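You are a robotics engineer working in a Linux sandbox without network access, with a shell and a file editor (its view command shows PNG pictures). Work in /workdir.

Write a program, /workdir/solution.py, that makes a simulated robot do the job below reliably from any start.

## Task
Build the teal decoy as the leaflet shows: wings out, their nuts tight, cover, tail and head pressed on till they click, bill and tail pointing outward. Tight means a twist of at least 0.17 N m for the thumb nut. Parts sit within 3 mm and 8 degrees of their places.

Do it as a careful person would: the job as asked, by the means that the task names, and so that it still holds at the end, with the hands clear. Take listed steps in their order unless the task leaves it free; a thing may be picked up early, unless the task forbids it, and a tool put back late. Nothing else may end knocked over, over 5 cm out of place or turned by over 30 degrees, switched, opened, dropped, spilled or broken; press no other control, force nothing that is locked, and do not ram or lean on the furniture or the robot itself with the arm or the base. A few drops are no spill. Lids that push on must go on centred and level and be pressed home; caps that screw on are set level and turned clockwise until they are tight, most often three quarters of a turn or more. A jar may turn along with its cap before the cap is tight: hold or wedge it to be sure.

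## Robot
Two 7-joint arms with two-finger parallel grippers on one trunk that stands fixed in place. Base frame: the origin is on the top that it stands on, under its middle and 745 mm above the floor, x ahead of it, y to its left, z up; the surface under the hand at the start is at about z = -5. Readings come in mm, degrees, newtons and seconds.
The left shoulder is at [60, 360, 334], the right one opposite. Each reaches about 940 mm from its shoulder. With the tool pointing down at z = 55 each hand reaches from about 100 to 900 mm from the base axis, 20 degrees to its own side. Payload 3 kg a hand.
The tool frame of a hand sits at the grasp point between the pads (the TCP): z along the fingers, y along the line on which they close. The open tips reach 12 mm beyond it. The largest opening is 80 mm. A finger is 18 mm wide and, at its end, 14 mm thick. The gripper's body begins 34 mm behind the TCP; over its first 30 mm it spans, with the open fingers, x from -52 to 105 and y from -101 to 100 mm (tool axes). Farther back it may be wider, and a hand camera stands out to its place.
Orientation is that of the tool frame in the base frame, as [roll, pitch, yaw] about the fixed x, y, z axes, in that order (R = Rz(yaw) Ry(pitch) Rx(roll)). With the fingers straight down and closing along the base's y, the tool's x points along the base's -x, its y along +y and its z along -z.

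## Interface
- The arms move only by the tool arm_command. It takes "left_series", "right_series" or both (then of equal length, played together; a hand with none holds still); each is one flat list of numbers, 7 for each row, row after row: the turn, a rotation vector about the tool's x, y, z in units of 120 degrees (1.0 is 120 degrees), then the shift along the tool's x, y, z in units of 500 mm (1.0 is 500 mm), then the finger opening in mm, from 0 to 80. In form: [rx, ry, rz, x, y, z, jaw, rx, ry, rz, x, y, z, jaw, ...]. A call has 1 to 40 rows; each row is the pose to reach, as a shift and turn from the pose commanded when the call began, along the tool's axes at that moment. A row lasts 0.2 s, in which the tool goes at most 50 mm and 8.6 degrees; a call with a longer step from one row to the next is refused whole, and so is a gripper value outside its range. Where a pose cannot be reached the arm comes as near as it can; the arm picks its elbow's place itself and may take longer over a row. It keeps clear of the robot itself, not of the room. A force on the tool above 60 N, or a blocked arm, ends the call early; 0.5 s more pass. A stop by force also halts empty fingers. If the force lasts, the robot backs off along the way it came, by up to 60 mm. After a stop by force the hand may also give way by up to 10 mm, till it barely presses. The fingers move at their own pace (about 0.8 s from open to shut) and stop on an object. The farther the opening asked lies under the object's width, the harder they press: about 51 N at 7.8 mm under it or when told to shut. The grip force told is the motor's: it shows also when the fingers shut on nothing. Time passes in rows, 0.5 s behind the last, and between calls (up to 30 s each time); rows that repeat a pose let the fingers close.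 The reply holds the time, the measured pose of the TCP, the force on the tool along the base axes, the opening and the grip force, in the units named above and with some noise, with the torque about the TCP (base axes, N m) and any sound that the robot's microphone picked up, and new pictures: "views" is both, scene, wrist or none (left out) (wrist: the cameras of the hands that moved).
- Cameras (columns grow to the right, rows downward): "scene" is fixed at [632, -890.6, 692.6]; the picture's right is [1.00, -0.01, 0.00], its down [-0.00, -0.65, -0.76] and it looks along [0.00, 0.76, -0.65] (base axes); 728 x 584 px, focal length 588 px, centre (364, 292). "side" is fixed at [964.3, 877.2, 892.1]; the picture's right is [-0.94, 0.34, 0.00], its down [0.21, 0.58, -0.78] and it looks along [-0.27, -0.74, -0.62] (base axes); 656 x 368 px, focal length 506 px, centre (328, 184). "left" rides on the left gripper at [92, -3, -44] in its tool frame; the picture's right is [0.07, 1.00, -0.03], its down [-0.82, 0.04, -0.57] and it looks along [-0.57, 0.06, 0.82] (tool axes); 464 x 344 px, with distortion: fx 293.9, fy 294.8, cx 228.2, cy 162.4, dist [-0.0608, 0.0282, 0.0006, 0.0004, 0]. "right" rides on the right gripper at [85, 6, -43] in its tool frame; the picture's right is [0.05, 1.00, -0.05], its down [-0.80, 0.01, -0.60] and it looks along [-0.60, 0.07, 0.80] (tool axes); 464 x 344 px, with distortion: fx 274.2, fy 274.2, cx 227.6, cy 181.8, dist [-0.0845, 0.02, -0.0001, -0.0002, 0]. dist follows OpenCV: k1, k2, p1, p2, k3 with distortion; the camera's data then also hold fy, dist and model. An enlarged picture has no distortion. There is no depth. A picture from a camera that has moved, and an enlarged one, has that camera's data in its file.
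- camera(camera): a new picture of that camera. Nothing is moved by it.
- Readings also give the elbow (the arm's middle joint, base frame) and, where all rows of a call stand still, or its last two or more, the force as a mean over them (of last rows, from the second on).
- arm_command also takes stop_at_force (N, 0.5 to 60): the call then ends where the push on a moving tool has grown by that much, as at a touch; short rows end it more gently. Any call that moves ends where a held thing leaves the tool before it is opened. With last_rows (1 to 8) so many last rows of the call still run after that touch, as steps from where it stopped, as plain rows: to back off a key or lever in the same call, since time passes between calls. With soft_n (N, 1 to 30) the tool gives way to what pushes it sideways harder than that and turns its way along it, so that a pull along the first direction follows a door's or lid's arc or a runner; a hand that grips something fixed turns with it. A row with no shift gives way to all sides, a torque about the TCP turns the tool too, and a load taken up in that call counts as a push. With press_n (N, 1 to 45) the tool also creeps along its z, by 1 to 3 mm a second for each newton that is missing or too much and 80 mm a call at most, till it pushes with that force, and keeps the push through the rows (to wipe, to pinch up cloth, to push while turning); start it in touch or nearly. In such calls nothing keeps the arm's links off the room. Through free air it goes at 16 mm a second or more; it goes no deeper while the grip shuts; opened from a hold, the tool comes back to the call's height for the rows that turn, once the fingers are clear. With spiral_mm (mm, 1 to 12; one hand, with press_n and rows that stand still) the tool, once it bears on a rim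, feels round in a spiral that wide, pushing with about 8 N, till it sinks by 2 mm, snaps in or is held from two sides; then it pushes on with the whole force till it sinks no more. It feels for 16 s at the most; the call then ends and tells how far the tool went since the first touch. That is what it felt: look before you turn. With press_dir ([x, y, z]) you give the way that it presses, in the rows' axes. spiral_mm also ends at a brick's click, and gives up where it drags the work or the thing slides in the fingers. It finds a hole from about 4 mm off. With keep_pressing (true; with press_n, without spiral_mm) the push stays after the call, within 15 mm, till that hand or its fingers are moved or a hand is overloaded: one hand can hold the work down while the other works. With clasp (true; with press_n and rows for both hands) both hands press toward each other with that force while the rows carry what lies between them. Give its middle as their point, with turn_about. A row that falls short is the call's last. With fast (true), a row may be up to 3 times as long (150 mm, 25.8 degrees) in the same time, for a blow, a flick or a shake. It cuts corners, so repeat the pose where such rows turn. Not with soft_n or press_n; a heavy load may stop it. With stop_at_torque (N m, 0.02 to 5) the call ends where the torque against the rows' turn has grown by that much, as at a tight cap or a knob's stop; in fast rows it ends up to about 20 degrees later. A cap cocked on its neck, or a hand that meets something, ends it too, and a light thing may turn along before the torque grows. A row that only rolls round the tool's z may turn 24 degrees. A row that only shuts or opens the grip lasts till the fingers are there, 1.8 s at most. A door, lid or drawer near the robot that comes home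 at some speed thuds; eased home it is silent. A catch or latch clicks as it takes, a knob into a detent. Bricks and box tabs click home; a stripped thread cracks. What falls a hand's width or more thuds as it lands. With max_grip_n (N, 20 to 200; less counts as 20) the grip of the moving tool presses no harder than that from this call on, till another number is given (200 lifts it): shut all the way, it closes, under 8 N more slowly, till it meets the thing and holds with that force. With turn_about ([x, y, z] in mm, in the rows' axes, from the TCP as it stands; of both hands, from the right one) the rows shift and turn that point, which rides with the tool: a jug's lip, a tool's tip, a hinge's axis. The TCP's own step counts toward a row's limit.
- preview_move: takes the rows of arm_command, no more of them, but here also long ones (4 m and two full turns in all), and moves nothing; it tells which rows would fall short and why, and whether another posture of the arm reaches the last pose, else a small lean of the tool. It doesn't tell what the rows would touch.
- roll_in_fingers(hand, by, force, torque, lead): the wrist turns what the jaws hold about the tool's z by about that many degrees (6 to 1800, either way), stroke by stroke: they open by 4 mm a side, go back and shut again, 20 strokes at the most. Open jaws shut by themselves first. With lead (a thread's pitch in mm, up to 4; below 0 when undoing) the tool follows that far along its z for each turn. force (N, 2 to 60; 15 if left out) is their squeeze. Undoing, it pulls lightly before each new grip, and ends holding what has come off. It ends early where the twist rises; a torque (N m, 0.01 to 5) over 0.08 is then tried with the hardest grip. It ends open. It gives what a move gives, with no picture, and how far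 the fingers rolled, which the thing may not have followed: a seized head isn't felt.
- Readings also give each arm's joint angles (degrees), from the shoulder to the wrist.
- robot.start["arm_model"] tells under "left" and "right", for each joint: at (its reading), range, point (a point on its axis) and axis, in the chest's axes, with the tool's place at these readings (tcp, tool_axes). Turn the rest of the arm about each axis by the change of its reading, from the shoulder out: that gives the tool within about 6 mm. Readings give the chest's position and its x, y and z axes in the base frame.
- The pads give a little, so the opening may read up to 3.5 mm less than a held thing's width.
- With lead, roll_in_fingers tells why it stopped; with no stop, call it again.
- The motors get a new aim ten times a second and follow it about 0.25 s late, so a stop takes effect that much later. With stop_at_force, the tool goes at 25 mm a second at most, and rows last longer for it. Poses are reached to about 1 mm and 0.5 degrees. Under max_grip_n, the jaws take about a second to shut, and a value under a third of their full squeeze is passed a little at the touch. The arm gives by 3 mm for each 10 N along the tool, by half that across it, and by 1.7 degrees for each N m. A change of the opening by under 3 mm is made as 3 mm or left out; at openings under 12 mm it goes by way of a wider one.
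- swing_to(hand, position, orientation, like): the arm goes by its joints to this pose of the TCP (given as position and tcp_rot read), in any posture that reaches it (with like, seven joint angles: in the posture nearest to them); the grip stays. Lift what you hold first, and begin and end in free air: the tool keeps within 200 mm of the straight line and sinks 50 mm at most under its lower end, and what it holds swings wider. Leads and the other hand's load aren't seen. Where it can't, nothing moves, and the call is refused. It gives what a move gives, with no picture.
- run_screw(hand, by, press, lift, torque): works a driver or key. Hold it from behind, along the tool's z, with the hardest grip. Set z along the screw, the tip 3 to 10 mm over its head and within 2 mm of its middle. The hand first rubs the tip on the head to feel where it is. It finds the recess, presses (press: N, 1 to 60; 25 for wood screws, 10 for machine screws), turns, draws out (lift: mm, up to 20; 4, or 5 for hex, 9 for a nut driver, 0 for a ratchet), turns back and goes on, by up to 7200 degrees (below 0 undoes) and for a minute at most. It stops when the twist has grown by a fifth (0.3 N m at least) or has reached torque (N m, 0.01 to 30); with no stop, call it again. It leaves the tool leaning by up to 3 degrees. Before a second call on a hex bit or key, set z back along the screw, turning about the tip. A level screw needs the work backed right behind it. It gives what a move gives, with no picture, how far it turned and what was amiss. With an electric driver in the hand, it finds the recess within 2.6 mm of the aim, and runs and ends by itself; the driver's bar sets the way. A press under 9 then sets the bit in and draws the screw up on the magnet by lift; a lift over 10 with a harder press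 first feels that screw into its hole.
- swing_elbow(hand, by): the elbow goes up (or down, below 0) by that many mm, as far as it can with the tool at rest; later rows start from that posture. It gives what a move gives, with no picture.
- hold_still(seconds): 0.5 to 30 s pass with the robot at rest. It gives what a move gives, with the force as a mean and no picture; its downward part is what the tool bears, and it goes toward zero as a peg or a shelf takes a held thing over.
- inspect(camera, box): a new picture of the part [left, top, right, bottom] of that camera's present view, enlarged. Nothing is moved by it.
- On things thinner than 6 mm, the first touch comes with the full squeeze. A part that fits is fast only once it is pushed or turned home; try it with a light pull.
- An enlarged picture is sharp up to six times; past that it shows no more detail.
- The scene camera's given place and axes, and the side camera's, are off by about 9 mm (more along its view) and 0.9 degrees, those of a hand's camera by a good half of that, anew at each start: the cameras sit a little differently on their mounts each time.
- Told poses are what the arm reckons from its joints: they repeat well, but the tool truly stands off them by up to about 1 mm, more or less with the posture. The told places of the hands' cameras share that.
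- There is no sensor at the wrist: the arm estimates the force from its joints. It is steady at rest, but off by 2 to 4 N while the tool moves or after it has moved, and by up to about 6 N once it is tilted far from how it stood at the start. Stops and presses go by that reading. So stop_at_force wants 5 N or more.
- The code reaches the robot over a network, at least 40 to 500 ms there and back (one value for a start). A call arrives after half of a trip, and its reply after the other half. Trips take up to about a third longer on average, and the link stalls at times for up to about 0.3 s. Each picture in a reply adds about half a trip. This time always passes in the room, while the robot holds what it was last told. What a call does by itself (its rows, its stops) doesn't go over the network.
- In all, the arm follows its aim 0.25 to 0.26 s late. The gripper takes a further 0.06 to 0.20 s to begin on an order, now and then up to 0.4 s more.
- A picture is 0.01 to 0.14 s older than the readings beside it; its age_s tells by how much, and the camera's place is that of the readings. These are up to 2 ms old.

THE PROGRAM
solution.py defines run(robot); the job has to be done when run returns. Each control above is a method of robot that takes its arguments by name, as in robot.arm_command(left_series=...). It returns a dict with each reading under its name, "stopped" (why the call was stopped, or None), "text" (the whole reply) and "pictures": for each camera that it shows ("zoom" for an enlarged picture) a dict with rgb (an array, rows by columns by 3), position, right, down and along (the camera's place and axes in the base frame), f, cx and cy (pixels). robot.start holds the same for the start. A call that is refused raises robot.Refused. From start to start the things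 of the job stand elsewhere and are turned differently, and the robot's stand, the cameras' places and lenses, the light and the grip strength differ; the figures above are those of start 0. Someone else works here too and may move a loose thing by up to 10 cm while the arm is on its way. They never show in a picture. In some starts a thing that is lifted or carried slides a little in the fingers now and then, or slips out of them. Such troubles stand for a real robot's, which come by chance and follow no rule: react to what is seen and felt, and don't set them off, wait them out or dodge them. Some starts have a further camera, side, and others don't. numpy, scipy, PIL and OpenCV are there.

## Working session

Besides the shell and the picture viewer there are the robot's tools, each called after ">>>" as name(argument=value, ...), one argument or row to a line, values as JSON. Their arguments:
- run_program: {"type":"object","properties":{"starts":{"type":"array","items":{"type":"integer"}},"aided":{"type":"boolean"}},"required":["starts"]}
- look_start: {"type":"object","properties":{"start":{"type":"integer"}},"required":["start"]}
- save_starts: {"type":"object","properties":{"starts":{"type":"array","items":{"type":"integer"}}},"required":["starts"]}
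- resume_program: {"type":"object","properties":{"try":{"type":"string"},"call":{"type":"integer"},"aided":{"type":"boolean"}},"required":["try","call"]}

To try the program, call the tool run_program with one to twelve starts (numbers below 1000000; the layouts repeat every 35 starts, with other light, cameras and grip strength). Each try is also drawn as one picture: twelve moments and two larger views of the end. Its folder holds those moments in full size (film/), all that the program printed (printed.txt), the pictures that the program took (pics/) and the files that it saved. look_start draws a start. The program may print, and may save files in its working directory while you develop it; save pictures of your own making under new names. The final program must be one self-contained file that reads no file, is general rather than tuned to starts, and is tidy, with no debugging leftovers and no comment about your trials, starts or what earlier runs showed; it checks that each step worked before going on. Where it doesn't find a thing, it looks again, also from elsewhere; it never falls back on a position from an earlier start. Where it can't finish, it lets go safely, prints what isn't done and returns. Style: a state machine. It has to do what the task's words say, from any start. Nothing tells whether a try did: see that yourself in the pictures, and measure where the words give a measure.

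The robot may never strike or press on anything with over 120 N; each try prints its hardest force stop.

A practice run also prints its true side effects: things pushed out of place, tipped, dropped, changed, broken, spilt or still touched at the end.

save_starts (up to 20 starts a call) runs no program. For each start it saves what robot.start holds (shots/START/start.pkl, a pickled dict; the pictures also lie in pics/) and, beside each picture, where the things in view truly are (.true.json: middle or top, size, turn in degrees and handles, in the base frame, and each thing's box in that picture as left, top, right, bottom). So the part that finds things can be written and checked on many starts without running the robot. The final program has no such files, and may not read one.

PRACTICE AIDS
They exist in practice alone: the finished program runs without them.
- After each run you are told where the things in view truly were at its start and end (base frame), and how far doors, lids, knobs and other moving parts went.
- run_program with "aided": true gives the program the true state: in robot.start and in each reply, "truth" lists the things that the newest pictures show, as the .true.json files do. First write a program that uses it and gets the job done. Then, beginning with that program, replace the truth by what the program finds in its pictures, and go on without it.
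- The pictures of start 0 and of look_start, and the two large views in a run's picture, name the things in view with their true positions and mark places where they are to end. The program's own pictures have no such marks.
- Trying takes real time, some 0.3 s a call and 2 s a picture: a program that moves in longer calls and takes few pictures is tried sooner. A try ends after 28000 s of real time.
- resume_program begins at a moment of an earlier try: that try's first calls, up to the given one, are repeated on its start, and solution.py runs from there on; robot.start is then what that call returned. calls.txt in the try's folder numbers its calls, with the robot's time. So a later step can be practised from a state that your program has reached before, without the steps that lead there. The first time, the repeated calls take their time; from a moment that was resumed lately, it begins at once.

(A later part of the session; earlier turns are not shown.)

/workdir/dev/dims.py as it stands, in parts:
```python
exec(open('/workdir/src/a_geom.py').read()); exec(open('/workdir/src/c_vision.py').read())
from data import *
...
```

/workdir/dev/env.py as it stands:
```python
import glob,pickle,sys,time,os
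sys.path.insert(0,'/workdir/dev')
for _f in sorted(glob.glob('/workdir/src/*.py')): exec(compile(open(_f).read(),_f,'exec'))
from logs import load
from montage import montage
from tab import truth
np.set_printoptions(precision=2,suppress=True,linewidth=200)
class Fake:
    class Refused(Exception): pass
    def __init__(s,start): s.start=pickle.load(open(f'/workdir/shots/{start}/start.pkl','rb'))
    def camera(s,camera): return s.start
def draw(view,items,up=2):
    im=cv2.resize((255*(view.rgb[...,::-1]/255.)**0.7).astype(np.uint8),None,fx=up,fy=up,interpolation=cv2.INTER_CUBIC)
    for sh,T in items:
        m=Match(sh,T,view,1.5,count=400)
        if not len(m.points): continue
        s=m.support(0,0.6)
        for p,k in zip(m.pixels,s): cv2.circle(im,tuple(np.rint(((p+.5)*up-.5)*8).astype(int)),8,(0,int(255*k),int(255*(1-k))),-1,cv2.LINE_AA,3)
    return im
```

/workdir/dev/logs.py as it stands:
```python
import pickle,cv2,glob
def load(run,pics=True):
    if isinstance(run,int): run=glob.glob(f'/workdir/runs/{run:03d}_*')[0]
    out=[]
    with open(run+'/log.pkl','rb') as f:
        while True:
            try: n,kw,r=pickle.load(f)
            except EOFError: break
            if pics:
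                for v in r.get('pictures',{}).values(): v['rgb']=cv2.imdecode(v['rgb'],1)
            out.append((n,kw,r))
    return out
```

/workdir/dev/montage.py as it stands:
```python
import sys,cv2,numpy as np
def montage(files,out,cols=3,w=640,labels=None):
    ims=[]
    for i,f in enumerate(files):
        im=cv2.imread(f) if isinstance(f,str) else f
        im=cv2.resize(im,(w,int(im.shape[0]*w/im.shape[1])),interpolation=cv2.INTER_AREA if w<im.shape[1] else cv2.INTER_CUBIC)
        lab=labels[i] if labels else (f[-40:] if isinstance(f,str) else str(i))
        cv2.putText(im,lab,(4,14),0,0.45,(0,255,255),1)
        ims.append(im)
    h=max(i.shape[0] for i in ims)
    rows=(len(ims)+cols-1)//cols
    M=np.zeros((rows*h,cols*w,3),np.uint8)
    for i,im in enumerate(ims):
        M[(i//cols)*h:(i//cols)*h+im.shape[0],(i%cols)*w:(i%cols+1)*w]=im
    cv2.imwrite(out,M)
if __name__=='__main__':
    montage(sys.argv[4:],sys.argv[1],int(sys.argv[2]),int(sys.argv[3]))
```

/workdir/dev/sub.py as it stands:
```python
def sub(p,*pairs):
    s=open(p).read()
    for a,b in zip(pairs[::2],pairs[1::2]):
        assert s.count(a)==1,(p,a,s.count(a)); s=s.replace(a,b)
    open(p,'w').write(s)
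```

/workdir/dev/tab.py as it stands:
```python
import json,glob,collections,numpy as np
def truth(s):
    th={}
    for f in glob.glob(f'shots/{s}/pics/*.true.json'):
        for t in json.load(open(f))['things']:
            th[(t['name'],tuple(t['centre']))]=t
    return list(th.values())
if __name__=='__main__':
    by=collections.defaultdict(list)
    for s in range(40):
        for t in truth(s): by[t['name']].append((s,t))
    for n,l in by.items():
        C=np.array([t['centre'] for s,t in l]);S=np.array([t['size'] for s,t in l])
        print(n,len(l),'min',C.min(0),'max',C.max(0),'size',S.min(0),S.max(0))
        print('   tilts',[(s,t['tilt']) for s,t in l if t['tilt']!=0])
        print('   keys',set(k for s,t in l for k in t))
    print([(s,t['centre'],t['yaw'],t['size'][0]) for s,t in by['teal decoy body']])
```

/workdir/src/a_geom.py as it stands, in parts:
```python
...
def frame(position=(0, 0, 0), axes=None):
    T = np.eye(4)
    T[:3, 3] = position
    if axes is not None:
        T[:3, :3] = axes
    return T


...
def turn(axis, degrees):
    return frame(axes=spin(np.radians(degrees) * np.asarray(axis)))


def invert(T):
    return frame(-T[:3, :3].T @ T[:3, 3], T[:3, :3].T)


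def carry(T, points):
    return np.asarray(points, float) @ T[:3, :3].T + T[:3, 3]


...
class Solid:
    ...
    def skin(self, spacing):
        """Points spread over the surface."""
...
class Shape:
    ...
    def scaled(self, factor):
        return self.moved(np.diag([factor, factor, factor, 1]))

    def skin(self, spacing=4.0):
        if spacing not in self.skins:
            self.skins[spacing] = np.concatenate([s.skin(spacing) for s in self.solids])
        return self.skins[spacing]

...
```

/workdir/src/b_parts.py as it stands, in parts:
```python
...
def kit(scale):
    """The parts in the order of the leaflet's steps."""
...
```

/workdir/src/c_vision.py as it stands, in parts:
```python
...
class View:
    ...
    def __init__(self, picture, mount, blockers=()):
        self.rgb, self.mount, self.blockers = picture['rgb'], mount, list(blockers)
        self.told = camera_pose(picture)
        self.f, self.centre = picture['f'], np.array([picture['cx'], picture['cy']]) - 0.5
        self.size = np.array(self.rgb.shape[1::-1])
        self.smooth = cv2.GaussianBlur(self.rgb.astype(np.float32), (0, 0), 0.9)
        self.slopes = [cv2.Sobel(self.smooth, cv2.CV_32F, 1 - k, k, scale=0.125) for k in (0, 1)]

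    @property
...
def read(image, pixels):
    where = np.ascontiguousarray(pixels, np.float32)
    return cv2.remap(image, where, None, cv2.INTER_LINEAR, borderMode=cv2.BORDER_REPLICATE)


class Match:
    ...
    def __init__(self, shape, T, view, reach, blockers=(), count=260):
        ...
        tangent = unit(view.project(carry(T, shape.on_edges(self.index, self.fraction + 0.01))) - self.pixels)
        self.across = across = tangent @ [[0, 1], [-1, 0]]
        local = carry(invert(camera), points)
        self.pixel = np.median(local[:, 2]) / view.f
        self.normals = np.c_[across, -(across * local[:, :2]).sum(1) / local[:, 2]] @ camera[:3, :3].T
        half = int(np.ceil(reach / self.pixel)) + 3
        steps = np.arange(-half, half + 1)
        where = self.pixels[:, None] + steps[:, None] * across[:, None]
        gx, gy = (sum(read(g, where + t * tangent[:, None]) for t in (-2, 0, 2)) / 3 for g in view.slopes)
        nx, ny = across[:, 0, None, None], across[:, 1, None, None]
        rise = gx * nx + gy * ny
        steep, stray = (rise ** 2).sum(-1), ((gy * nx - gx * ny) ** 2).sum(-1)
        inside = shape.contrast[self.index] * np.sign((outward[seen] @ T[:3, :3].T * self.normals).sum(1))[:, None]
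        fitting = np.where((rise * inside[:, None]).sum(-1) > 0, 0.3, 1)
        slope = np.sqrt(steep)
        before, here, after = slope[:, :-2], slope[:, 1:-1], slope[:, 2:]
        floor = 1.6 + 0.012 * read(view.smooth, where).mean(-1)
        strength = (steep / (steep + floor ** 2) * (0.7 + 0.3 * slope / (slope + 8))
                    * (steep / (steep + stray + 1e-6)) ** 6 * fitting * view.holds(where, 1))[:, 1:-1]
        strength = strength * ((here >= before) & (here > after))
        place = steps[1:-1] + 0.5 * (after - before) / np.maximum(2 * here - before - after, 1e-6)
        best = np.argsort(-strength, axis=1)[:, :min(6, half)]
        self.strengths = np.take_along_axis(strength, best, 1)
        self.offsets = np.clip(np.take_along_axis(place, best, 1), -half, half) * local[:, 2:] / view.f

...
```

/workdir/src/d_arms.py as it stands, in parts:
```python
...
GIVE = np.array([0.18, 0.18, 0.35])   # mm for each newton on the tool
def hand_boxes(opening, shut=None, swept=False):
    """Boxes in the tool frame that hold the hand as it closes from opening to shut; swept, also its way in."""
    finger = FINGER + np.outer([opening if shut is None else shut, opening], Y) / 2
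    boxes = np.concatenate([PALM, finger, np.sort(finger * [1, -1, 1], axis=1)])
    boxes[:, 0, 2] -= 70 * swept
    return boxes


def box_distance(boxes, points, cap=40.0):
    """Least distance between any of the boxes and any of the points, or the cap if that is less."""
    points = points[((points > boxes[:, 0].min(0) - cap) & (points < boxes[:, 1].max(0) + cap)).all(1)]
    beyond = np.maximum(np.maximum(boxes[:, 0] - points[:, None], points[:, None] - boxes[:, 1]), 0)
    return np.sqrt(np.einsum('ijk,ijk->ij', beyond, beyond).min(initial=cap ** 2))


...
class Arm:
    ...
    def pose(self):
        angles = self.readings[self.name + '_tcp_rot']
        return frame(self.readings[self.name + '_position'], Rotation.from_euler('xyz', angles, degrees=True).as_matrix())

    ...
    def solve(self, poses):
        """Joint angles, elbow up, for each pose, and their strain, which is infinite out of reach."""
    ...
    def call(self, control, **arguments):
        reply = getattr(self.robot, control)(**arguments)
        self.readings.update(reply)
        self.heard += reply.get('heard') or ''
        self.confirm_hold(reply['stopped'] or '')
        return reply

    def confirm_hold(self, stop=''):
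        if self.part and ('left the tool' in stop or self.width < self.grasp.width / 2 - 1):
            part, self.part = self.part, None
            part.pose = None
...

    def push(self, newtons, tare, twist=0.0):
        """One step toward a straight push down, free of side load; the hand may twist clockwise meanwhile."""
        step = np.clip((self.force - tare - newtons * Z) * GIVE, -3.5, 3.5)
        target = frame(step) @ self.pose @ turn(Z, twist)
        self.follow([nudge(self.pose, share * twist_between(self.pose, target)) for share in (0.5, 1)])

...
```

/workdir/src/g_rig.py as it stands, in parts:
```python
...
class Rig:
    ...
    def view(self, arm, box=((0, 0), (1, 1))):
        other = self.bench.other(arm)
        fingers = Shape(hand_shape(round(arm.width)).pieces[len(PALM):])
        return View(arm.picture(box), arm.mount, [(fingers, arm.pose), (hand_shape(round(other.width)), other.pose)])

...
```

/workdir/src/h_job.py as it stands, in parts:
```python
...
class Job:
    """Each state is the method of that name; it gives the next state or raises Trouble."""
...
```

View /workdir/runs/019_start7/film.png

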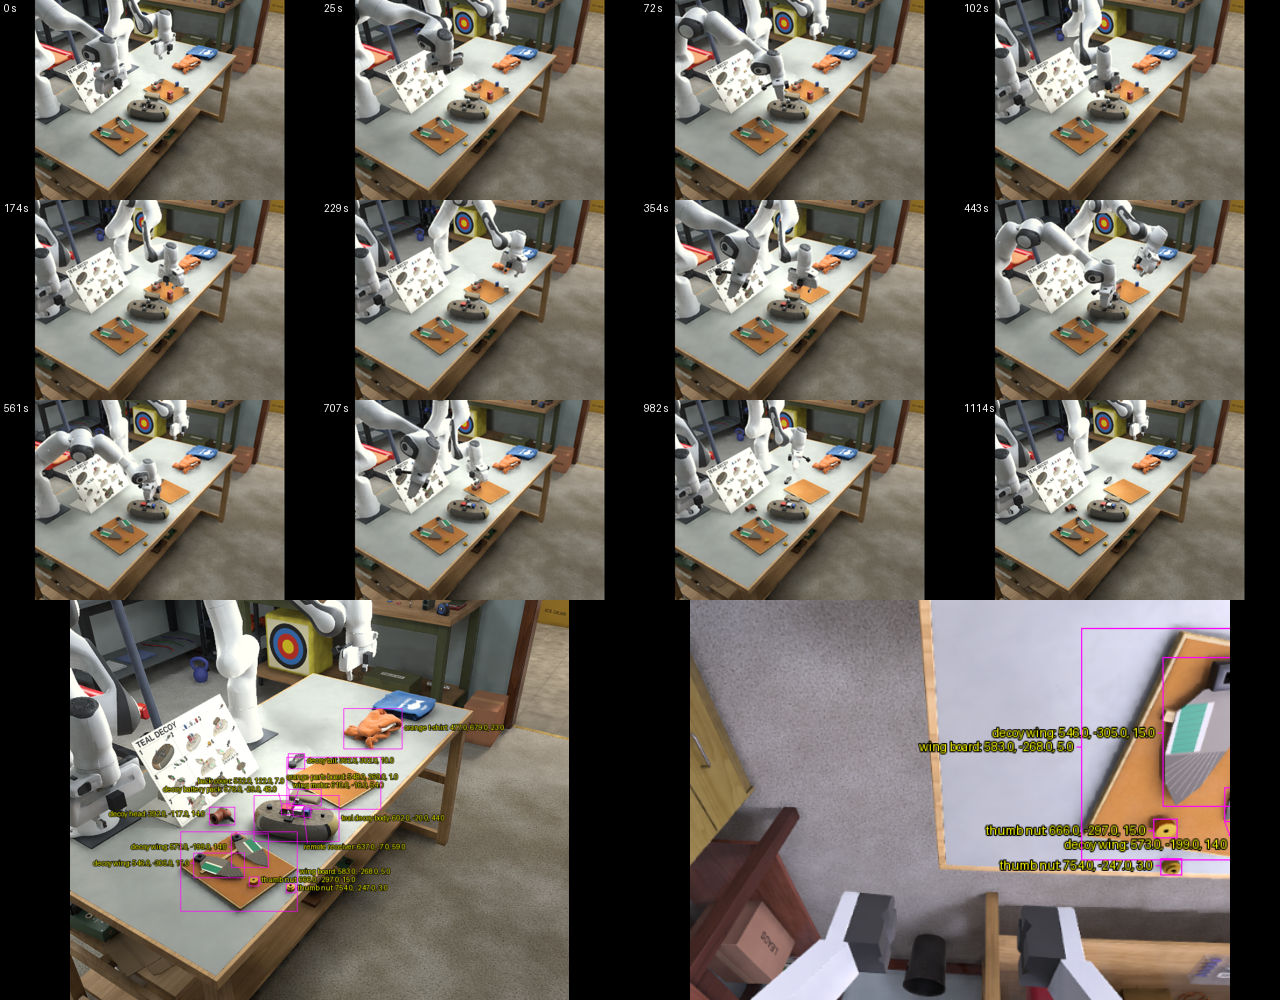

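```bash
cd /workdir && dmesg 2>/dev/null | tail -3; cat /sys/fs/cgroup/memory.events 2>/dev/null; python3 - <<'EOF'
import sys; sys.path.insert(0,'dev')
from logs import load
import numpy as np
for run,h,ks in (('019_start8','left',(383,385,386,388,390,392)),('019_start20','right',range(240,268))):
    L=load('runs/'+run,False)
    for hh in ('left','right'):
        m=L[0][2]['arm_model'][hh]; print(hh,np.dot(m['axis'][6],m['tool_axes'][2]))
    for k in ks:
        r=L[k][2]; tr=[(t['name'][-4:],np.round(t['centre'],1).tolist(),t.get('turn_deg',t.get('turn'))) for t in r.get('truth',[]) if 'nut' in t['name'] or 'body' in t['name']]
        print(k,L[k][0][:4],r.get(h+'_joint angles',[0])[-1],r.get(h+'_tcp_rot'),r.get(h+'_width'),r.get(h+'_ft_force'),r.get(h+'_wrist_torque'))
print(L[0][2]['truth'][0]); print(L[250][2].get('truth'))
EOF
```

```text
left -1.00000005
right 1.00000041
383 arm_ -119.3 [178.2, 32.5, 57.7] 80.0 [0.4, -1.4, 1.0] [-0.1, -0.03, -0.04]
385 arm_ -22.7 [-179.9, -0.3, 180.0] 80.0 [-1.9, -1.2, 2.1] [0.17, -0.23, -0.03]
386 roll -22.7 [-179.9, -0.3, 180.0] 80.0 [-1.8, -1.5, 2.2] [0.17, -0.19, -0.05]
388 roll -22.7 [-179.9, -0.3, 180.0] 80.0 [-2.0, -1.4, 2.0] [0.16, -0.21, -0.05]
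390 roll -22.7 [-179.9, -0.3, 180.0] 80.0 [-2.1, -1.2, 2.0] [0.11, -0.23, -0.05]
392 arm_ -22.7 [-179.9, -0.3, 180.0] 80.0 [-2.2, -1.2, 2.1] [0.12, -0.24, -0.05]
left -1.00000049
right 1.00000109
240 arm_ -51.2 [-179.9, -0.4, -84.4] 23.1 [-1.6, 0.4, 0.8] [0.09, -0.04, 0.09]
241 arm_ -51.2 [-180.0, -0.3, -84.4] 23.1 [-2.1, 0.3, 0.8] [0.12, -0.03, 0.07]
242 roll 118.4 [-179.7, -0.4, 85.3] 37.2 [-0.5, 0.1, -0.5] [0.05, 0.06, 0.05]
243 arm_ 117.4 [-179.7, -0.4, 85.3] 37.2 [-2.4, -0.1, -0.3] [0.08, -0.23, 0.05]
244 roll 113.9 [179.9, -0.4, 95.0] 36.5 [0.8, -0.4, 0.8] [0.05, 0.03, 0.02]
245 arm_ 113.8 [179.9, -0.4, 95.0] 36.5 [0.3, -0.7, 0.3] [0.06, -0.02, 0.1]
246 roll 4.1 [179.8, 0.5, -141.1] 37.6 [0.5, 1.8, 1.0] [-0.12, 0.06, -0.01]
247 arm_ 4.1 [179.8, 0.5, -141.1] 37.6 [1.0, 1.8, 0.7] [-0.06, 0.16, -0.01]
248 arm_ 11.5 [179.8, 0.5, -149.3] 37.6 [1.2, 0.0, -1.0] [0.02, 0.11, -0.03]
249 arm_ 11.4 [179.8, 0.5, -149.1] 23.3 [1.1, 0.2, -1.0] [-0.19, 0.01, -0.08]
250 arm_ 11.4 [179.9, 0.5, -149.1] 23.3 [-1.0, -2.0, 5.1] [0.11, 0.2, -0.02]
251 arm_ 11.4 [179.9, 0.7, -149.1] 23.3 [-2.2, -3.0, 12.6] [-0.12, 0.12, 0.04]
252 arm_ 11.4 [179.9, 0.7, -149.1] 23.3 [-3.7, -4.2, 16.1] [-0.08, 0.16, 0.01]
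253 arm_ 14.7 [179.9, 0.9, -152.6] 23.3 [-0.5, 1.0, 15.7] [-0.02, 0.02, 0.24]
254 arm_ 18.3 [179.8, 0.7, -156.8] 23.3 [-0.5, -0.5, 16.4] [-0.11, -0.09, 0.25]
255 arm_ 21.8 [179.6, 0.9, -160.8] 23.5 [-1.7, -1.1, 18.1] [-0.09, -0.14, 0.14]
256 arm_ 25.4 [179.4, 1.0, -165.0] 23.5 [1.9, 0.6, 16.9] [0.04, 0.03, 0.22]
257 arm_ 29.1 [179.5, 0.9, -168.9] 23.3 [1.7, -0.1, 18.3] [-0.01, 0.0, 0.11]
258 arm_ 32.8 [179.5, 0.9, -173.0] 23.3 [-1.7, 0.2, 17.4] [-0.11, 0.03, 0.04]
259 arm_ 36.2 [179.4, 1.0, -176.8] 23.1 [2.9, 1.4, 16.1] [-0.06, -0.03, 0.24]
260 arm_ 39.3 [179.6, 0.7, 179.6] 23.1 [-0.5, 0.1, 17.3] [-0.17, -0.03, 0.4]
261 arm_ 43.2 [179.6, 0.9, 175.5] 23.1 [0.9, 0.1, 19.3] [-0.11, -0.04, 0.33]
262 arm_ 43.5 [179.6, 0.8, 175.2] 23.1 [3.2, 1.8, 13.5] [-0.14, -0.07, 0.14]
263 arm_ 43.5 [179.7, 0.7, 175.1] 23.1 [4.2, 3.2, 6.4] [-0.24, -0.08, 0.23]
264 arm_ 43.6 [179.8, 0.7, 175.1] 33.0 [-1.2, -0.1, 1.8] [0.06, -0.02, -0.09]
265 arm_ 43.0 [179.6, 0.0, 175.1] 33.0 [0.6, 1.3, 0.9] [-0.11, 0.04, -0.06]
266 arm_ 43.0 [179.7, 0.0, 175.1] 33.0 [-0.6, -0.2, 1.2] [0.12, -0.04, 0.12]
267 arm_ 26.1 [-179.8, 3.9, -164.0] 80.1 [-0.7, -0.4, -0.8] [0.05, -0.13, -0.09]
{'name': 'teal decoy body', 'centre': [627.0, 53.0, 39.0], 'size': [275.0, 134.0, 98.0], 'yaw': 95.0, 'tilt': 0, 'foot_top_z': [-10.0, 88.0]}
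[{'name': 'teal decoy body', 'centre': [626.0, 52.0, 39.0], 'size': [275.0, 134.0, 98.0], 'yaw': 96.0, 'tilt': 0, 'foot_top_z': [-10.0, 88.0]}, {'name': 'decoy battery pack', 'centre': [628.0, 25.0, 44.0], 'size': [30.0, 29.0, 57.0], 'yaw': 96.0, 'tilt': 0, 'foot_top_z': [16.0, 73.0]}, {'name': 'wing motor', 'centre': [625.0, 61.0, 50.0], 'size': [28.0, 33.0, 45.0], 'yaw': 96.0, 'tilt': 0, 'foot_top_z': [28.0, 73.0]}, {'name': 'remote receiver', 'centre': [621.0, 91.0, 55.0], 'size': [14.0, 26.0, 35.0], 'yaw': 96.0, 'tilt': 0, 'foot_top_z': [37.0, 73.0]}, {'name': 'decoy wing', 'centre': [509.0, 41.0, 70.0], 'size': [67.0, 172.0, 14.0], 'yaw': 96.0, 'tilt': 0, 'foot_top_z': [63.0, 77.0]}, {'name': 'decoy wing', 'centre': [743.0, 65.0, 66.0], 'size': [67.0, 172.0, 14.0], 'yaw': 96.0, 'tilt': 3, 'foot_top_z': [54.0, 78.0]}, {'name': 'back cover', 'centre': [626.0, 53.0, 67.0], 'size': [106.0, 51.0, 24.0], 'yaw': -84.0, 'tilt': 0, 'foot_top_z': [55.0, 79.0]}, {'name': 'thumb nut', 'centre': [640.0, -277.0, 9.0], 'size': [25.0, 25.0, 15.0], 'yaw': 164.0, 'tilt': 0, 'foot_top_z': [1.0, 16.0]}, {'name': 'thumb nut', 'centre': [582.0, 40.0, 84.0], 'size': [25.0, 25.0, 15.0], 'yaw': 23.0, 'tilt': 0, 'foot_top_z': [77.0, 91.0]}, {'name': 'decoy tail', 'centre': [427.0, 435.0, 18.0], 'size': [80.0, 43.0, 31.0], 'yaw': 18.0, 'tilt': 0, 'foot_top_z': [2.0, 33.0]}, {'name': 'decoy head', 'centre': [433.0, 259.0, 18.0], 'size': [87.0, 41.0, 64.0], 'yaw': -55.0, 'tilt': 108, 'foot_top_z': [-25.0, 62.0]}, {'name': 'wing board', 'centre': [567.0, -196.0, -2.0], 'size': [203.0, 290.0, 17.0], 'yaw': 84.0, 'tilt': 0, 'foot_top_z': [-10.0, 7.0]}, {'name': 'orange t-shirt', 'centre': [445.0, 711.0, 18.0], 'corners': [[506.0, 590.0, -8.0], [525.0, 791.0, 22.0], [397.0, 844.0, 13.0], [358.0, 621.0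, -1.0]], 'top_z': 59.0, 'own_corners': [[506.0, 590.0, -8.0], [450.0, 811.0, -9.0], [354.0, 695.0, -6.0], [412.0, 630.0, -9.0]], 'lies_open': 0.18, 'neck': [365.0, 727.0, 3.0]}, {'name': 'orange parts board', 'centre': [526.0, 358.0, -4.0], 'size': [208.0, 281.0, 12.0], 'yaw': 87.0, 'tilt': 0, 'foot_top_z': [-10.0, 2.0]}, {'name': 'decoy leaflet', 'centre': [194.0, -8.0, 123.0], 'size': [420.0, 193.0, 265.0], 'yaw': 91.0, 'tilt': 0, 'foot_top_z': [-10.0, 255.0]}]
```

```bash
cd /workdir && cat > dev/st.py <<'EOF'
from env import *
def restore(path):
    R=pickle.load(open(path,'rb')); run=os.path.dirname(path); L=load(run,False)
    class F:
        class Refused(Exception): pass
        start=pickle.load(open(run+'/log.pkl','rb'))[2]
        def camera(s,camera): return s.start
    for v in F.start['pictures'].values(): v['rgb']=cv2.imdecode(v['rgb'],1)
    job=Job(F()); b=job.bench
    b.body,b.table,b.hull,b.parts,b.fixtures,b.spots,job.leaflet=R['body'],R['table'],b.hull.scaled(R['scale']),kit(R['scale']),R['fixtures'],R['spots'],R['leaflet']
    for a,m in zip(b.arms,R['mounts']): a.mount[:]=m
    for p,(T,m) in zip(b.parts,R['parts']): p.pose,p.mounted=T,m
    for n,kw,r in [l for l in L[1:] if l[0]!='refused'][:R['n']]: b.arms[0].readings.update(r)
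    return job,b,L
EOF
cat > tmp/a.py <<'EOF'
import sys; sys.path.insert(0,'dev')
from st import *
job,b,L=restore('runs/019_start7/state_396.pkl'); p=b.parts[3]; pose=p.pose
print(pose,b.table)
for g in p.grasps:
    if g.pose[2,2]<-0.99:
        T=pose@g.pose; bx=hand_boxes(g.width+6,g.width,True)
        print(g.pose[:3,3],g.firm,['%.1f'%a.solve([T])[1][0] for a in b.arms],'fix %.1f'%box_distance(bx,carry(invert(T),b.fixtures)),'body %.1f'%box_distance(bx,carry(invert(T)@b.body,b.hull.skin())))
L=load('runs/019_start7'); ims=[r['pictures']['zoom']['rgb'][...,::-1] for n,kw,r in L[396:403] if n=='inspect']
print([i.shape for i in ims]); h=min(i.shape[0] for i in ims)
cv2.imwrite('tmp/a.png',np.hstack([cv2.resize(i,(int(i.shape[1]*400/i.shape[0]),400)) for i in ims]))
EOF
python3 tmp/a.py
```

```text
[[  0.98  -0.2    0.   531.02]
 [  0.2    0.98  -0.   122.63]
 [ -0.     0.     1.    -4.43]
 [  0.     0.     0.     1.  ]] -4.729768762587689
[-29.97   0.    16.99] False ['0.4', '0.4'] fix 8.5 body 0.0
[-29.97   0.    16.99] False ['0.4', '0.4'] fix 8.5 body 0.0
[-17.98   0.    16.99] True ['0.4', '0.4'] fix 2.4 body 0.0
[-17.98   0.    16.99] True ['0.4', '0.4'] fix 2.4 body 0.0
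[ 0.    0.   16.99] True ['0.4', '0.4'] fix 0.0 body 0.0
[ 0.    0.   16.99] True ['0.4', '0.4'] fix 0.0 body 0.0
[17.98  0.   16.99] True ['0.4', '0.4'] fix 0.0 body 0.0
[17.98  0.   16.99] True ['0.4', '0.4'] fix 0.0 body 0.0
[29.97  0.   16.99] False ['0.4', '0.4'] fix 0.0 body 0.0
[29.97  0.   16.99] False ['0.4', '0.5'] fix 0.0 body 0.0
[(348, 464, 3), (348, 464, 3)]
```

```bash
cd /workdir && cat > dev/nuts.py <<'EOF'
import sys,re; sys.path.insert(0,'dev')
from logs import load
import numpy as np
for run in sys.argv[1:]:
    L=[l for l in load('runs/'+run,False) if l[0]!='refused']; O=[(m[1],int(m[2])) for m in re.finditer(r'^([A-Z_]+) .*#(\d+)',open(f'runs/{run}/out.txt').read(),re.M)]
    for (s,a),(_,e) in zip(O,O[1:]):
        if s not in('SCREW','TIGHTEN'): continue
        out=[]
        for k in range(a+1,e+1):
            n,kw,r=L[k]; h=kw.get('hand') or ('left' if 'left_series' in kw else 'right')
            if n=='inspect' or 'truth' not in r: continue
            P=np.array(r[h+'_position']); B=[t for t in r['truth'] if 'body' in t['name']]; N=[t for t in r['truth'] if 'nut' in t['name']]
            if not B or not N: continue
            t=min(N,key=lambda t:np.linalg.norm(P-t['centre']))
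            if np.linalg.norm(P-t['centre'])>100: continue
            out.append('%d/%d:%.2f,%.0f'%((t['yaw']-B[0]['yaw'])%360,B[0]['yaw'],r[h+'_wrist_torque'][2],r[h+'_ft_force'][2]))
        print(run,s,' '.join(out))
EOF
python3 dev/nuts.py 019_start14 019_start20 019_start2 019_start8 | cut -c1-900; python3 - <<'EOF'
import sys; sys.path.insert(0,'dev')
from logs import load
L=load('runs/019_start14',False)
for k in range(592,605):
    r=L[k][2]; print(k,L[k][0],r.get('right_position'),r.get('right_ft_force'),r.get('right_wrist_torque'),[(t['centre'],t['tilt']) for t in r.get('truth',[]) if 'body' in t['name']])
EOF
```

```text
019_start14 SCREW 295/-108:0.12,-1 295/-108:0.11,-0 319/-108:0.08,-2 319/-108:0.02,-2
019_start14 TIGHTEN 319/-108:0.00,-1 319/-108:-0.01,-1 319/-108:0.05,8 319/-108:0.05,13 319/-108:0.10,15 319/-108:0.04,17 319/-108:0.14,14 319/-108:0.26,17 317/-108:0.53,18 314/-108:0.52,18 313/-108:0.50,11 313/-108:0.27,4 313/-108:0.07,0 313/-108:0.01,-1 313/-108:0.01,-0
019_start14 SCREW 130/-108:0.01,-1 130/-108:-0.01,-1 147/-107:-0.10,-0 147/-107:-0.08,-0
019_start14 TIGHTEN 147/-107:0.15,-0 147/-107:0.06,-1 147/-107:0.06,-1 147/-107:0.10,8 147/-107:0.14,12 147/-107:0.05,18 146/-107:0.26,15 145/-107:0.20,15 144/-107:0.33,18 143/-107:0.30,18 143/-107:0.17,20 143/-107:0.16,18 143/-107:0.26,21 143/-107:0.18,17 141/-107:0.39,20 141/-107:0.34,20 140/-107:0.32,16 140/-107:0.36,19 140/-107:0.24,12 140/-107:0.22,4 140/-107:0.14,-2 140/-107:0.11,-2 140/-107:0.09,-1 140/-107:0.09,-0 140/-107:0.07,7 140/-107:0.02,16 140/-107:-0.03,16 140/-107:0.16,17 140/-107:0.22,18 139/-107:0.34,18 139/-107:0.20,18 138/-107:0.20,18 138/-107:0.10,18 138/-107:0.21,20 138/-107:0.13,18 138/-107:0.28,18 138/-107:0.23,18 137/-107:0.18,20 137/-107:-0.05,18 137/-107:-0.09,11 137/-107:-0.06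,3 137/-107:0.12,-1 137/-107:0.04,5 137/-101:-0.12,-1 138/-83:0.04,-1 138/-83:0.03,6 138/-83:-0.01,13 138/-83:0.03,17 138/-83:0.61,17 138/-83:0.50,15 138/-83:0.51,8 137/-83:0.33,-0 137/-
019_start20 SCREW 143/96:0.05,-0 143/96:0.05,-0 330/96:0.02,1 330/96:0.10,0 287/96:-0.01,1 287/96:-0.01,1
019_start20 TIGHTEN 287/96:-0.03,-1 287/96:-0.08,-1 287/96:-0.02,5 287/96:0.04,13 287/96:0.01,16 283/96:0.24,16 282/96:0.25,16 281/96:0.14,18 281/96:0.22,17 281/96:0.11,18 281/96:0.04,17 281/96:0.24,16 280/96:0.40,17 279/96:0.33,19 279/96:0.14,14 279/96:0.23,6 279/96:-0.09,2 279/96:-0.06,1 279/96:0.12,1
019_start20 SCREW 122/95:-0.01,1 122/95:-0.03,2 303/95:0.07,1 303/95:0.07,1 217/95:0.04,0 217/95:-0.05,-0
019_start20 TIGHTEN 217/95:-0.03,1 217/95:0.04,1 217/95:-0.06,8 217/95:-0.05,12 217/95:-0.06,17 217/95:0.16,17 215/95:0.29,20 215/95:0.17,17 214/95:0.19,17 214/95:0.08,18 214/95:0.21,19 212/95:0.30,22 210/95:0.48,20 210/95:0.19,16 210/95:0.19,12 210/95:0.02,2 210/95:0.01,2 210/95:-0.01,-1
019_start2 SCREW 223/1:0.20,0 223/1:0.19,0 45/1:0.08,-0 45/1:0.10,-1
019_start2 TIGHTEN 45/1:0.00,-0 45/1:0.03,-0 45/1:0.09,2 45/1:0.07,6 45/1:0.03,14 45/1:0.07,15 45/1:0.16,16 45/1:0.28,19 45/1:0.23,18 44/1:0.31,16 42/1:0.35,21 41/1:0.26,19 41/1:0.36,19 40/1:0.20,18 40/1:0.14,21 40/1:0.23,19 39/1:0.34,17 39/1:0.48,16 39/1:0.36,10 39/1:0.14,4 39/1:0.01,-0 39/1:0.08,-1 39/1:0.01,1 40/1:-0.01,0 40/1:0.09,10 40/1:0.04,17 40/1:0.04,18 39/1:0.27,18 39/1:0.29,22 39/1:0.25,20 39/1:0.25,21 39/1:0.24,17 35/1:0.35,20 31/1:0.26,23 27/1:0.23,19 24/1:0.55,22 24/1:0.51,15 24/1:0.33,7 24/1:0.23,1 24/1:0.30,1 23/2:-0.05,-2
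019_start2 SCREW 272/2:0.09,0 272/2:0.07,0 107/1:0.12,0 107/1:0.12,0
019_start2 TIGHTEN 107/1:0.23,1 107/1:0.09,2 106/1:0.13,3 106/1:0.13,8 106/1:0.12,16 106/1:0.19,18 106/1:0.31,16 105/1:0.28,20 105/1:0.30,18 105/1:0.15,20 105/1:0.32,22 104/1:0.40,21 104/1:0.58,22 104/1:0.36,16 104/1:0.43,7 104/1:0.31,1 104/1:0.21,-0 104/1:0.00,-1
019_start8 SCREW 130/-93:-0.01,0 130/-93:0.00,1 309/-93:-0.18,2 309/-93:-0.24,1 11/-92:-0.24,1 11/-92:-0.22,1
019_start8 TIGHTEN 12/-93:-0.14,1 11/-92:-0.08,2 11/-92:0.18,6 11/-92:0.01,14 11/-92:-0.05,17 11/-92:0.22,16 11/-92:0.17,16 10/-92:0.05,15 10/-92:0.09,15 11/-92:0.11,15 11/-92:-0.09,16 10/-91:-0.08,16 10/-91:-0.11,16 10/-90:0.20,15 10/-90:0.10,15 10/-90:0.07,15 10/-90:-0.02,16 10/-90:-0.02,10 10/-90:0.04,5 10/-90:-0.11,1 10/-90:-0.13,2
019_start8 SCREW 10/-82:-0.02,-0 10/-82:-0.15,1
019_start8 TIGHTEN 10/-78:-0.17,0 10/-78:-0.11,0
019_start8 SCREW 114/-77:0.07,2 114/-77:0.07,2 296/-77:0.14,2 296/-77:0.09,3 334/-77:0.14,2 334/-77:0.11,2
019_start8 TIGHTEN 334/-77:0.03,0 334/-77:0.10,0 334/-77:-0.11,6 334/-77:0.06,13 334/-77:-0.06,14 330/-77:0.40,18 328/-77:0.51,19 328/-77:0.42,14 327/-77:0.45,7 327/-77:0.05,1 327/-77:0.11,4 327/-77:-0.08,-0
592 arm_command [556.4, -372.1, 342.1] [-0.9, -0.6, -1.0] [0.22, 0.14, -0.01] [([508.0, 94.0, 41.0], 0)]
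593 arm_command [502.3, 184.4, 148.1] [-0.1, -0.2, -0.2] [0.08, 0.06, 0.06] [([508.0, 94.0, 41.0], 0)]
594 inspect None None None [([508.0, 94.0, 41.0], 0)]
595 arm_command [501.2, 185.4, 148.1] [-0.3, -0.1, -0.4] [0.09, 0.08, 0.14] [([508.0, 94.0, 41.0], 0)]
596 arm_command [500.0, 182.4, 104.2] [-0.5, 0.2, 0.0] [0.09, 0.08, 0.07] [([508.0, 94.0, 41.0], 0)]
597 arm_command [500.3, 182.1, 104.0] [-0.8, 0.3, 0.2] [0.09, 0.09, 0.06] [([508.0, 94.0, 41.0], 0)]
598 arm_command [500.5, 183.1, 149.3] [0.1, 0.8, -8.7] [0.25, -0.13, -0.03] [([507.0, 109.0, 65.0], 14)]
599 arm_command [497.8, 180.4, 141.3] [-1.2, 3.2, -6.0] [-0.08, 0.01, 0.12] [([507.0, 105.0, 61.0], 11)]
600 arm_command [497.8, 180.2, 141.1] [-1.0, 2.6, -6.7] [-0.07, 0.03, 0.13] [([507.0, 105.0, 61.0], 11)]
601 inspect None None None [([507.0, 105.0, 61.0], 11)]
602 inspect None None None [([507.0, 105.0, 61.0], 11)]
603 arm_command [467.3, -539.9, 302.3] [-0.3, -0.2, -13.4] [0.09, 0.15, 0.07] [([461.0, -530.0, 186.0], 54)]
604 arm_command [467.3, -539.9, 302.8] [-0.8, 0.8, -0.8] [-0.06, 0.02, 0.05] [([441.0, -1075.0, -699.0], 0)]
```

```bash
cd /workdir && cp -r src tmp/src_019 && python3 - <<'EOF'
import sys; sys.path.insert(0,'dev')
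from sub import sub
sub('src/c_vision.py',
"""        self.slopes = [cv2.Sobel(self.smooth, cv2.CV_32F, 1 - k, k, scale=0.125) for k in (0, 1)]
""","",
"""        gx, gy = (sum(read(g, where + t * tangent[:, None]) for t in (-2, 0, 2)) / 3 for g in view.slopes)
        nx, ny = across[:, 0, None, None], across[:, 1, None, None]
        rise = gx * nx + gy * ny
        steep, stray = (rise ** 2).sum(-1), ((gy * nx - gx * ny) ** 2).sum(-1)
""","""        lanes = np.array([read(view.smooth, where + t * tangent[:, None]) for t in (-3, -1.5, 0, 1.5, 3)])
        profile = np.average(lanes, 0, (1, 2, 2, 2, 1))
        rise = np.gradient(profile, axis=1)
        steep, stray = (rise ** 2).sum(-1), (((lanes[-1] - lanes[0]) / 6) ** 2).sum(-1)
""",
"0.012 * read(view.smooth, where).mean(-1)","0.012 * profile.mean(-1)")
sub('src/d_arms.py',
"""        self.confirm_hold(reply['stopped'] or '')
        return reply

    def confirm_hold(self, stop=''):
        if self.part and ('left the tool' in stop or self.width < self.grasp.width / 2 - 1):
""","""        self.confirm_hold()
        return reply

    def confirm_hold(self):
        stop = self.readings.get('stopped') or ''
        told = 'left the tool' in stop and f'{self.name} hand' in stop
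        if self.part and (told or self.width < self.grasp.width / 2 - 1):
""",
'''    def push(self, newtons, tare, twist=0.0):
        """One step toward a straight push down, free of side load; the hand may twist clockwise meanwhile."""
        step = np.clip((self.force - tare - newtons * Z) * GIVE, -3.5, 3.5)
        target = frame(step) @ self.pose @ turn(Z, twist)
''','''    def push(self, newtons, tare, over=None, twist=0.0):
        """One step toward a push straight down, free of side load.

        With over, the tool is kept over that pose instead of giving way; it may twist clockwise meanwhile.
        """
        step = (self.force - tare - newtons * Z) * GIVE
        if over is not None:
            step[:2] += 0.8 * (over - self.pose)[:2, 3]
        target = frame(np.clip(step, -3.5, 3.5)) @ self.pose @ turn(Z, twist)
''')
EOF
cat dev/t14.py | cut -c1-250; cat dev/tab.py | head -20; ls tmp | head -80; grep -l "Chart" dev/*.py; cat dev/t13.py | cut -c1-250
```

```text
from sv import *
cal=pickle.load(open('tmp/cal2.pkl','rb')); F=pickle.load(open('tmp/found.pkl','rb')); GR=pickle.load(open('tmp/ground.pkl','rb'))
for run in [r for r in RUNS if len(sys.argv)<2 or r.split('start')[1] in sys.argv[1:]]:
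    job=Job(Fake(int(run.split('start')[1]))); b=job.bench; B,k,_=cal[run]; b.body,b.hull,b.parts,b.table=B,b.hull.scaled(k),kit(k),B[2,3]-DECK*k
    b.fixtures=np.vstack([carry(shift(290),leaflet_shape(5).skin(10)),GR[run][0]]); b.spots=GR[run][1]; S=load(run,False)[0][2]
    for p in b.parts: p.pose=p.squared(F[run][p.name]); c=carry(p.pose,p.shape.middle); p.pose[:3,3]+=nearest(S,p.name,c)['centre']-c
    txt=[]; t0=time.time()
    for it in range(16):
        if job.choose() is State.REVIEW: break
        p=job.part; H=None if job.in_the_way else b.plan(p,p.pose); aside=not H; H=H or b.plan_aside(p,p.pose,job.wings_to_come())
        if not H: txt.append(p.name+' FAIL'); p.pose,p.mounted=B@p.goals[0],True; continue
        d=' '.join('%s%d/%.0f'%(h.arm.name[0],lean(-(h.pose@h.grasp.pose)[:3,2]),h.room) for h in H)
        txt.append(p.name.split()[-1]+(' ASIDE ' if aside else ' ')+d); p.pose,p.mounted=H[-1].pose,not aside
    print(run[-7:],'%.0fs'%(time.time()-t0),'; '.join(txt))
import json,glob,collections,numpy as np
def truth(s):
    th={}
    for f in glob.glob(f'shots/{s}/pics/*.true.json'):
        for t in json.load(open(f))['things']:
            th[(t['name'],tuple(t['centre']))]=t
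    return list(th.values())
if __name__=='__main__':
    by=collections.defaultdict(list)
    for s in range(40):
        for t in truth(s): by[t['name']].append((s,t))
    for n,l in by.items():
        C=np.array([t['centre'] for s,t in l]);S=np.array([t['size'] for s,t in l])
        print(n,len(l),'min',C.min(0),'max',C.max(0),'size',S.min(0),S.max(0))
        print('   tilts',[(s,t['tilt']) for s,t in l if t['tilt']!=0])
        print('   keys',set(k for s,t in l for k in t))
    print([(s,t['centre'],t['yaw'],t['size'][0]) for s,t in by['teal decoy body']])
a.png
a.py
a.txt
b.txt
cal.pkl
cal2.pkl
found.pkl
ground.pkl
m1.png
m2.png
src_019
w.png
dev/t13.py
dev/t7.py
dev/t9.py
from sv import *
cal=pickle.load(open('tmp/cal2.pkl','rb')); F=pickle.load(open('tmp/found.pkl','rb')); ims=[]; GR={}
for run in RUNS:
    S,M,V=survey_data(run); B,k,M0=cal[run]; table=B[2,3]-DECK*k
    for h in M: M[h][:]=M0[h]
    ch=Chart(V[:24],table); things=[(body_shape().scaled(k),B)]+[(p.shape,F[run][p.name]) for p in kit(k)]
    bo,sp=GR[run]=ch.ground(things); im=cv2.cvtColor(np.uint8(ch.layer(4*round((table+12)/4)).max(0)*2.5),cv2.COLOR_GRAY2BGR)
    c=np.int32((bo[:,:2]-CORNER)/CELL); im[c[:,1],c[:,0],2]=255
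    for c in np.int32((sp[sp[:,3]>45,:2]-CORNER)/CELL): cv2.circle(im,tuple(c),2,(0,255,0),-1)
    ims.append(im)
montage(ims,'tmp/m1.png',5,280); pickle.dump(GR,open('tmp/ground.pkl','wb'))
```

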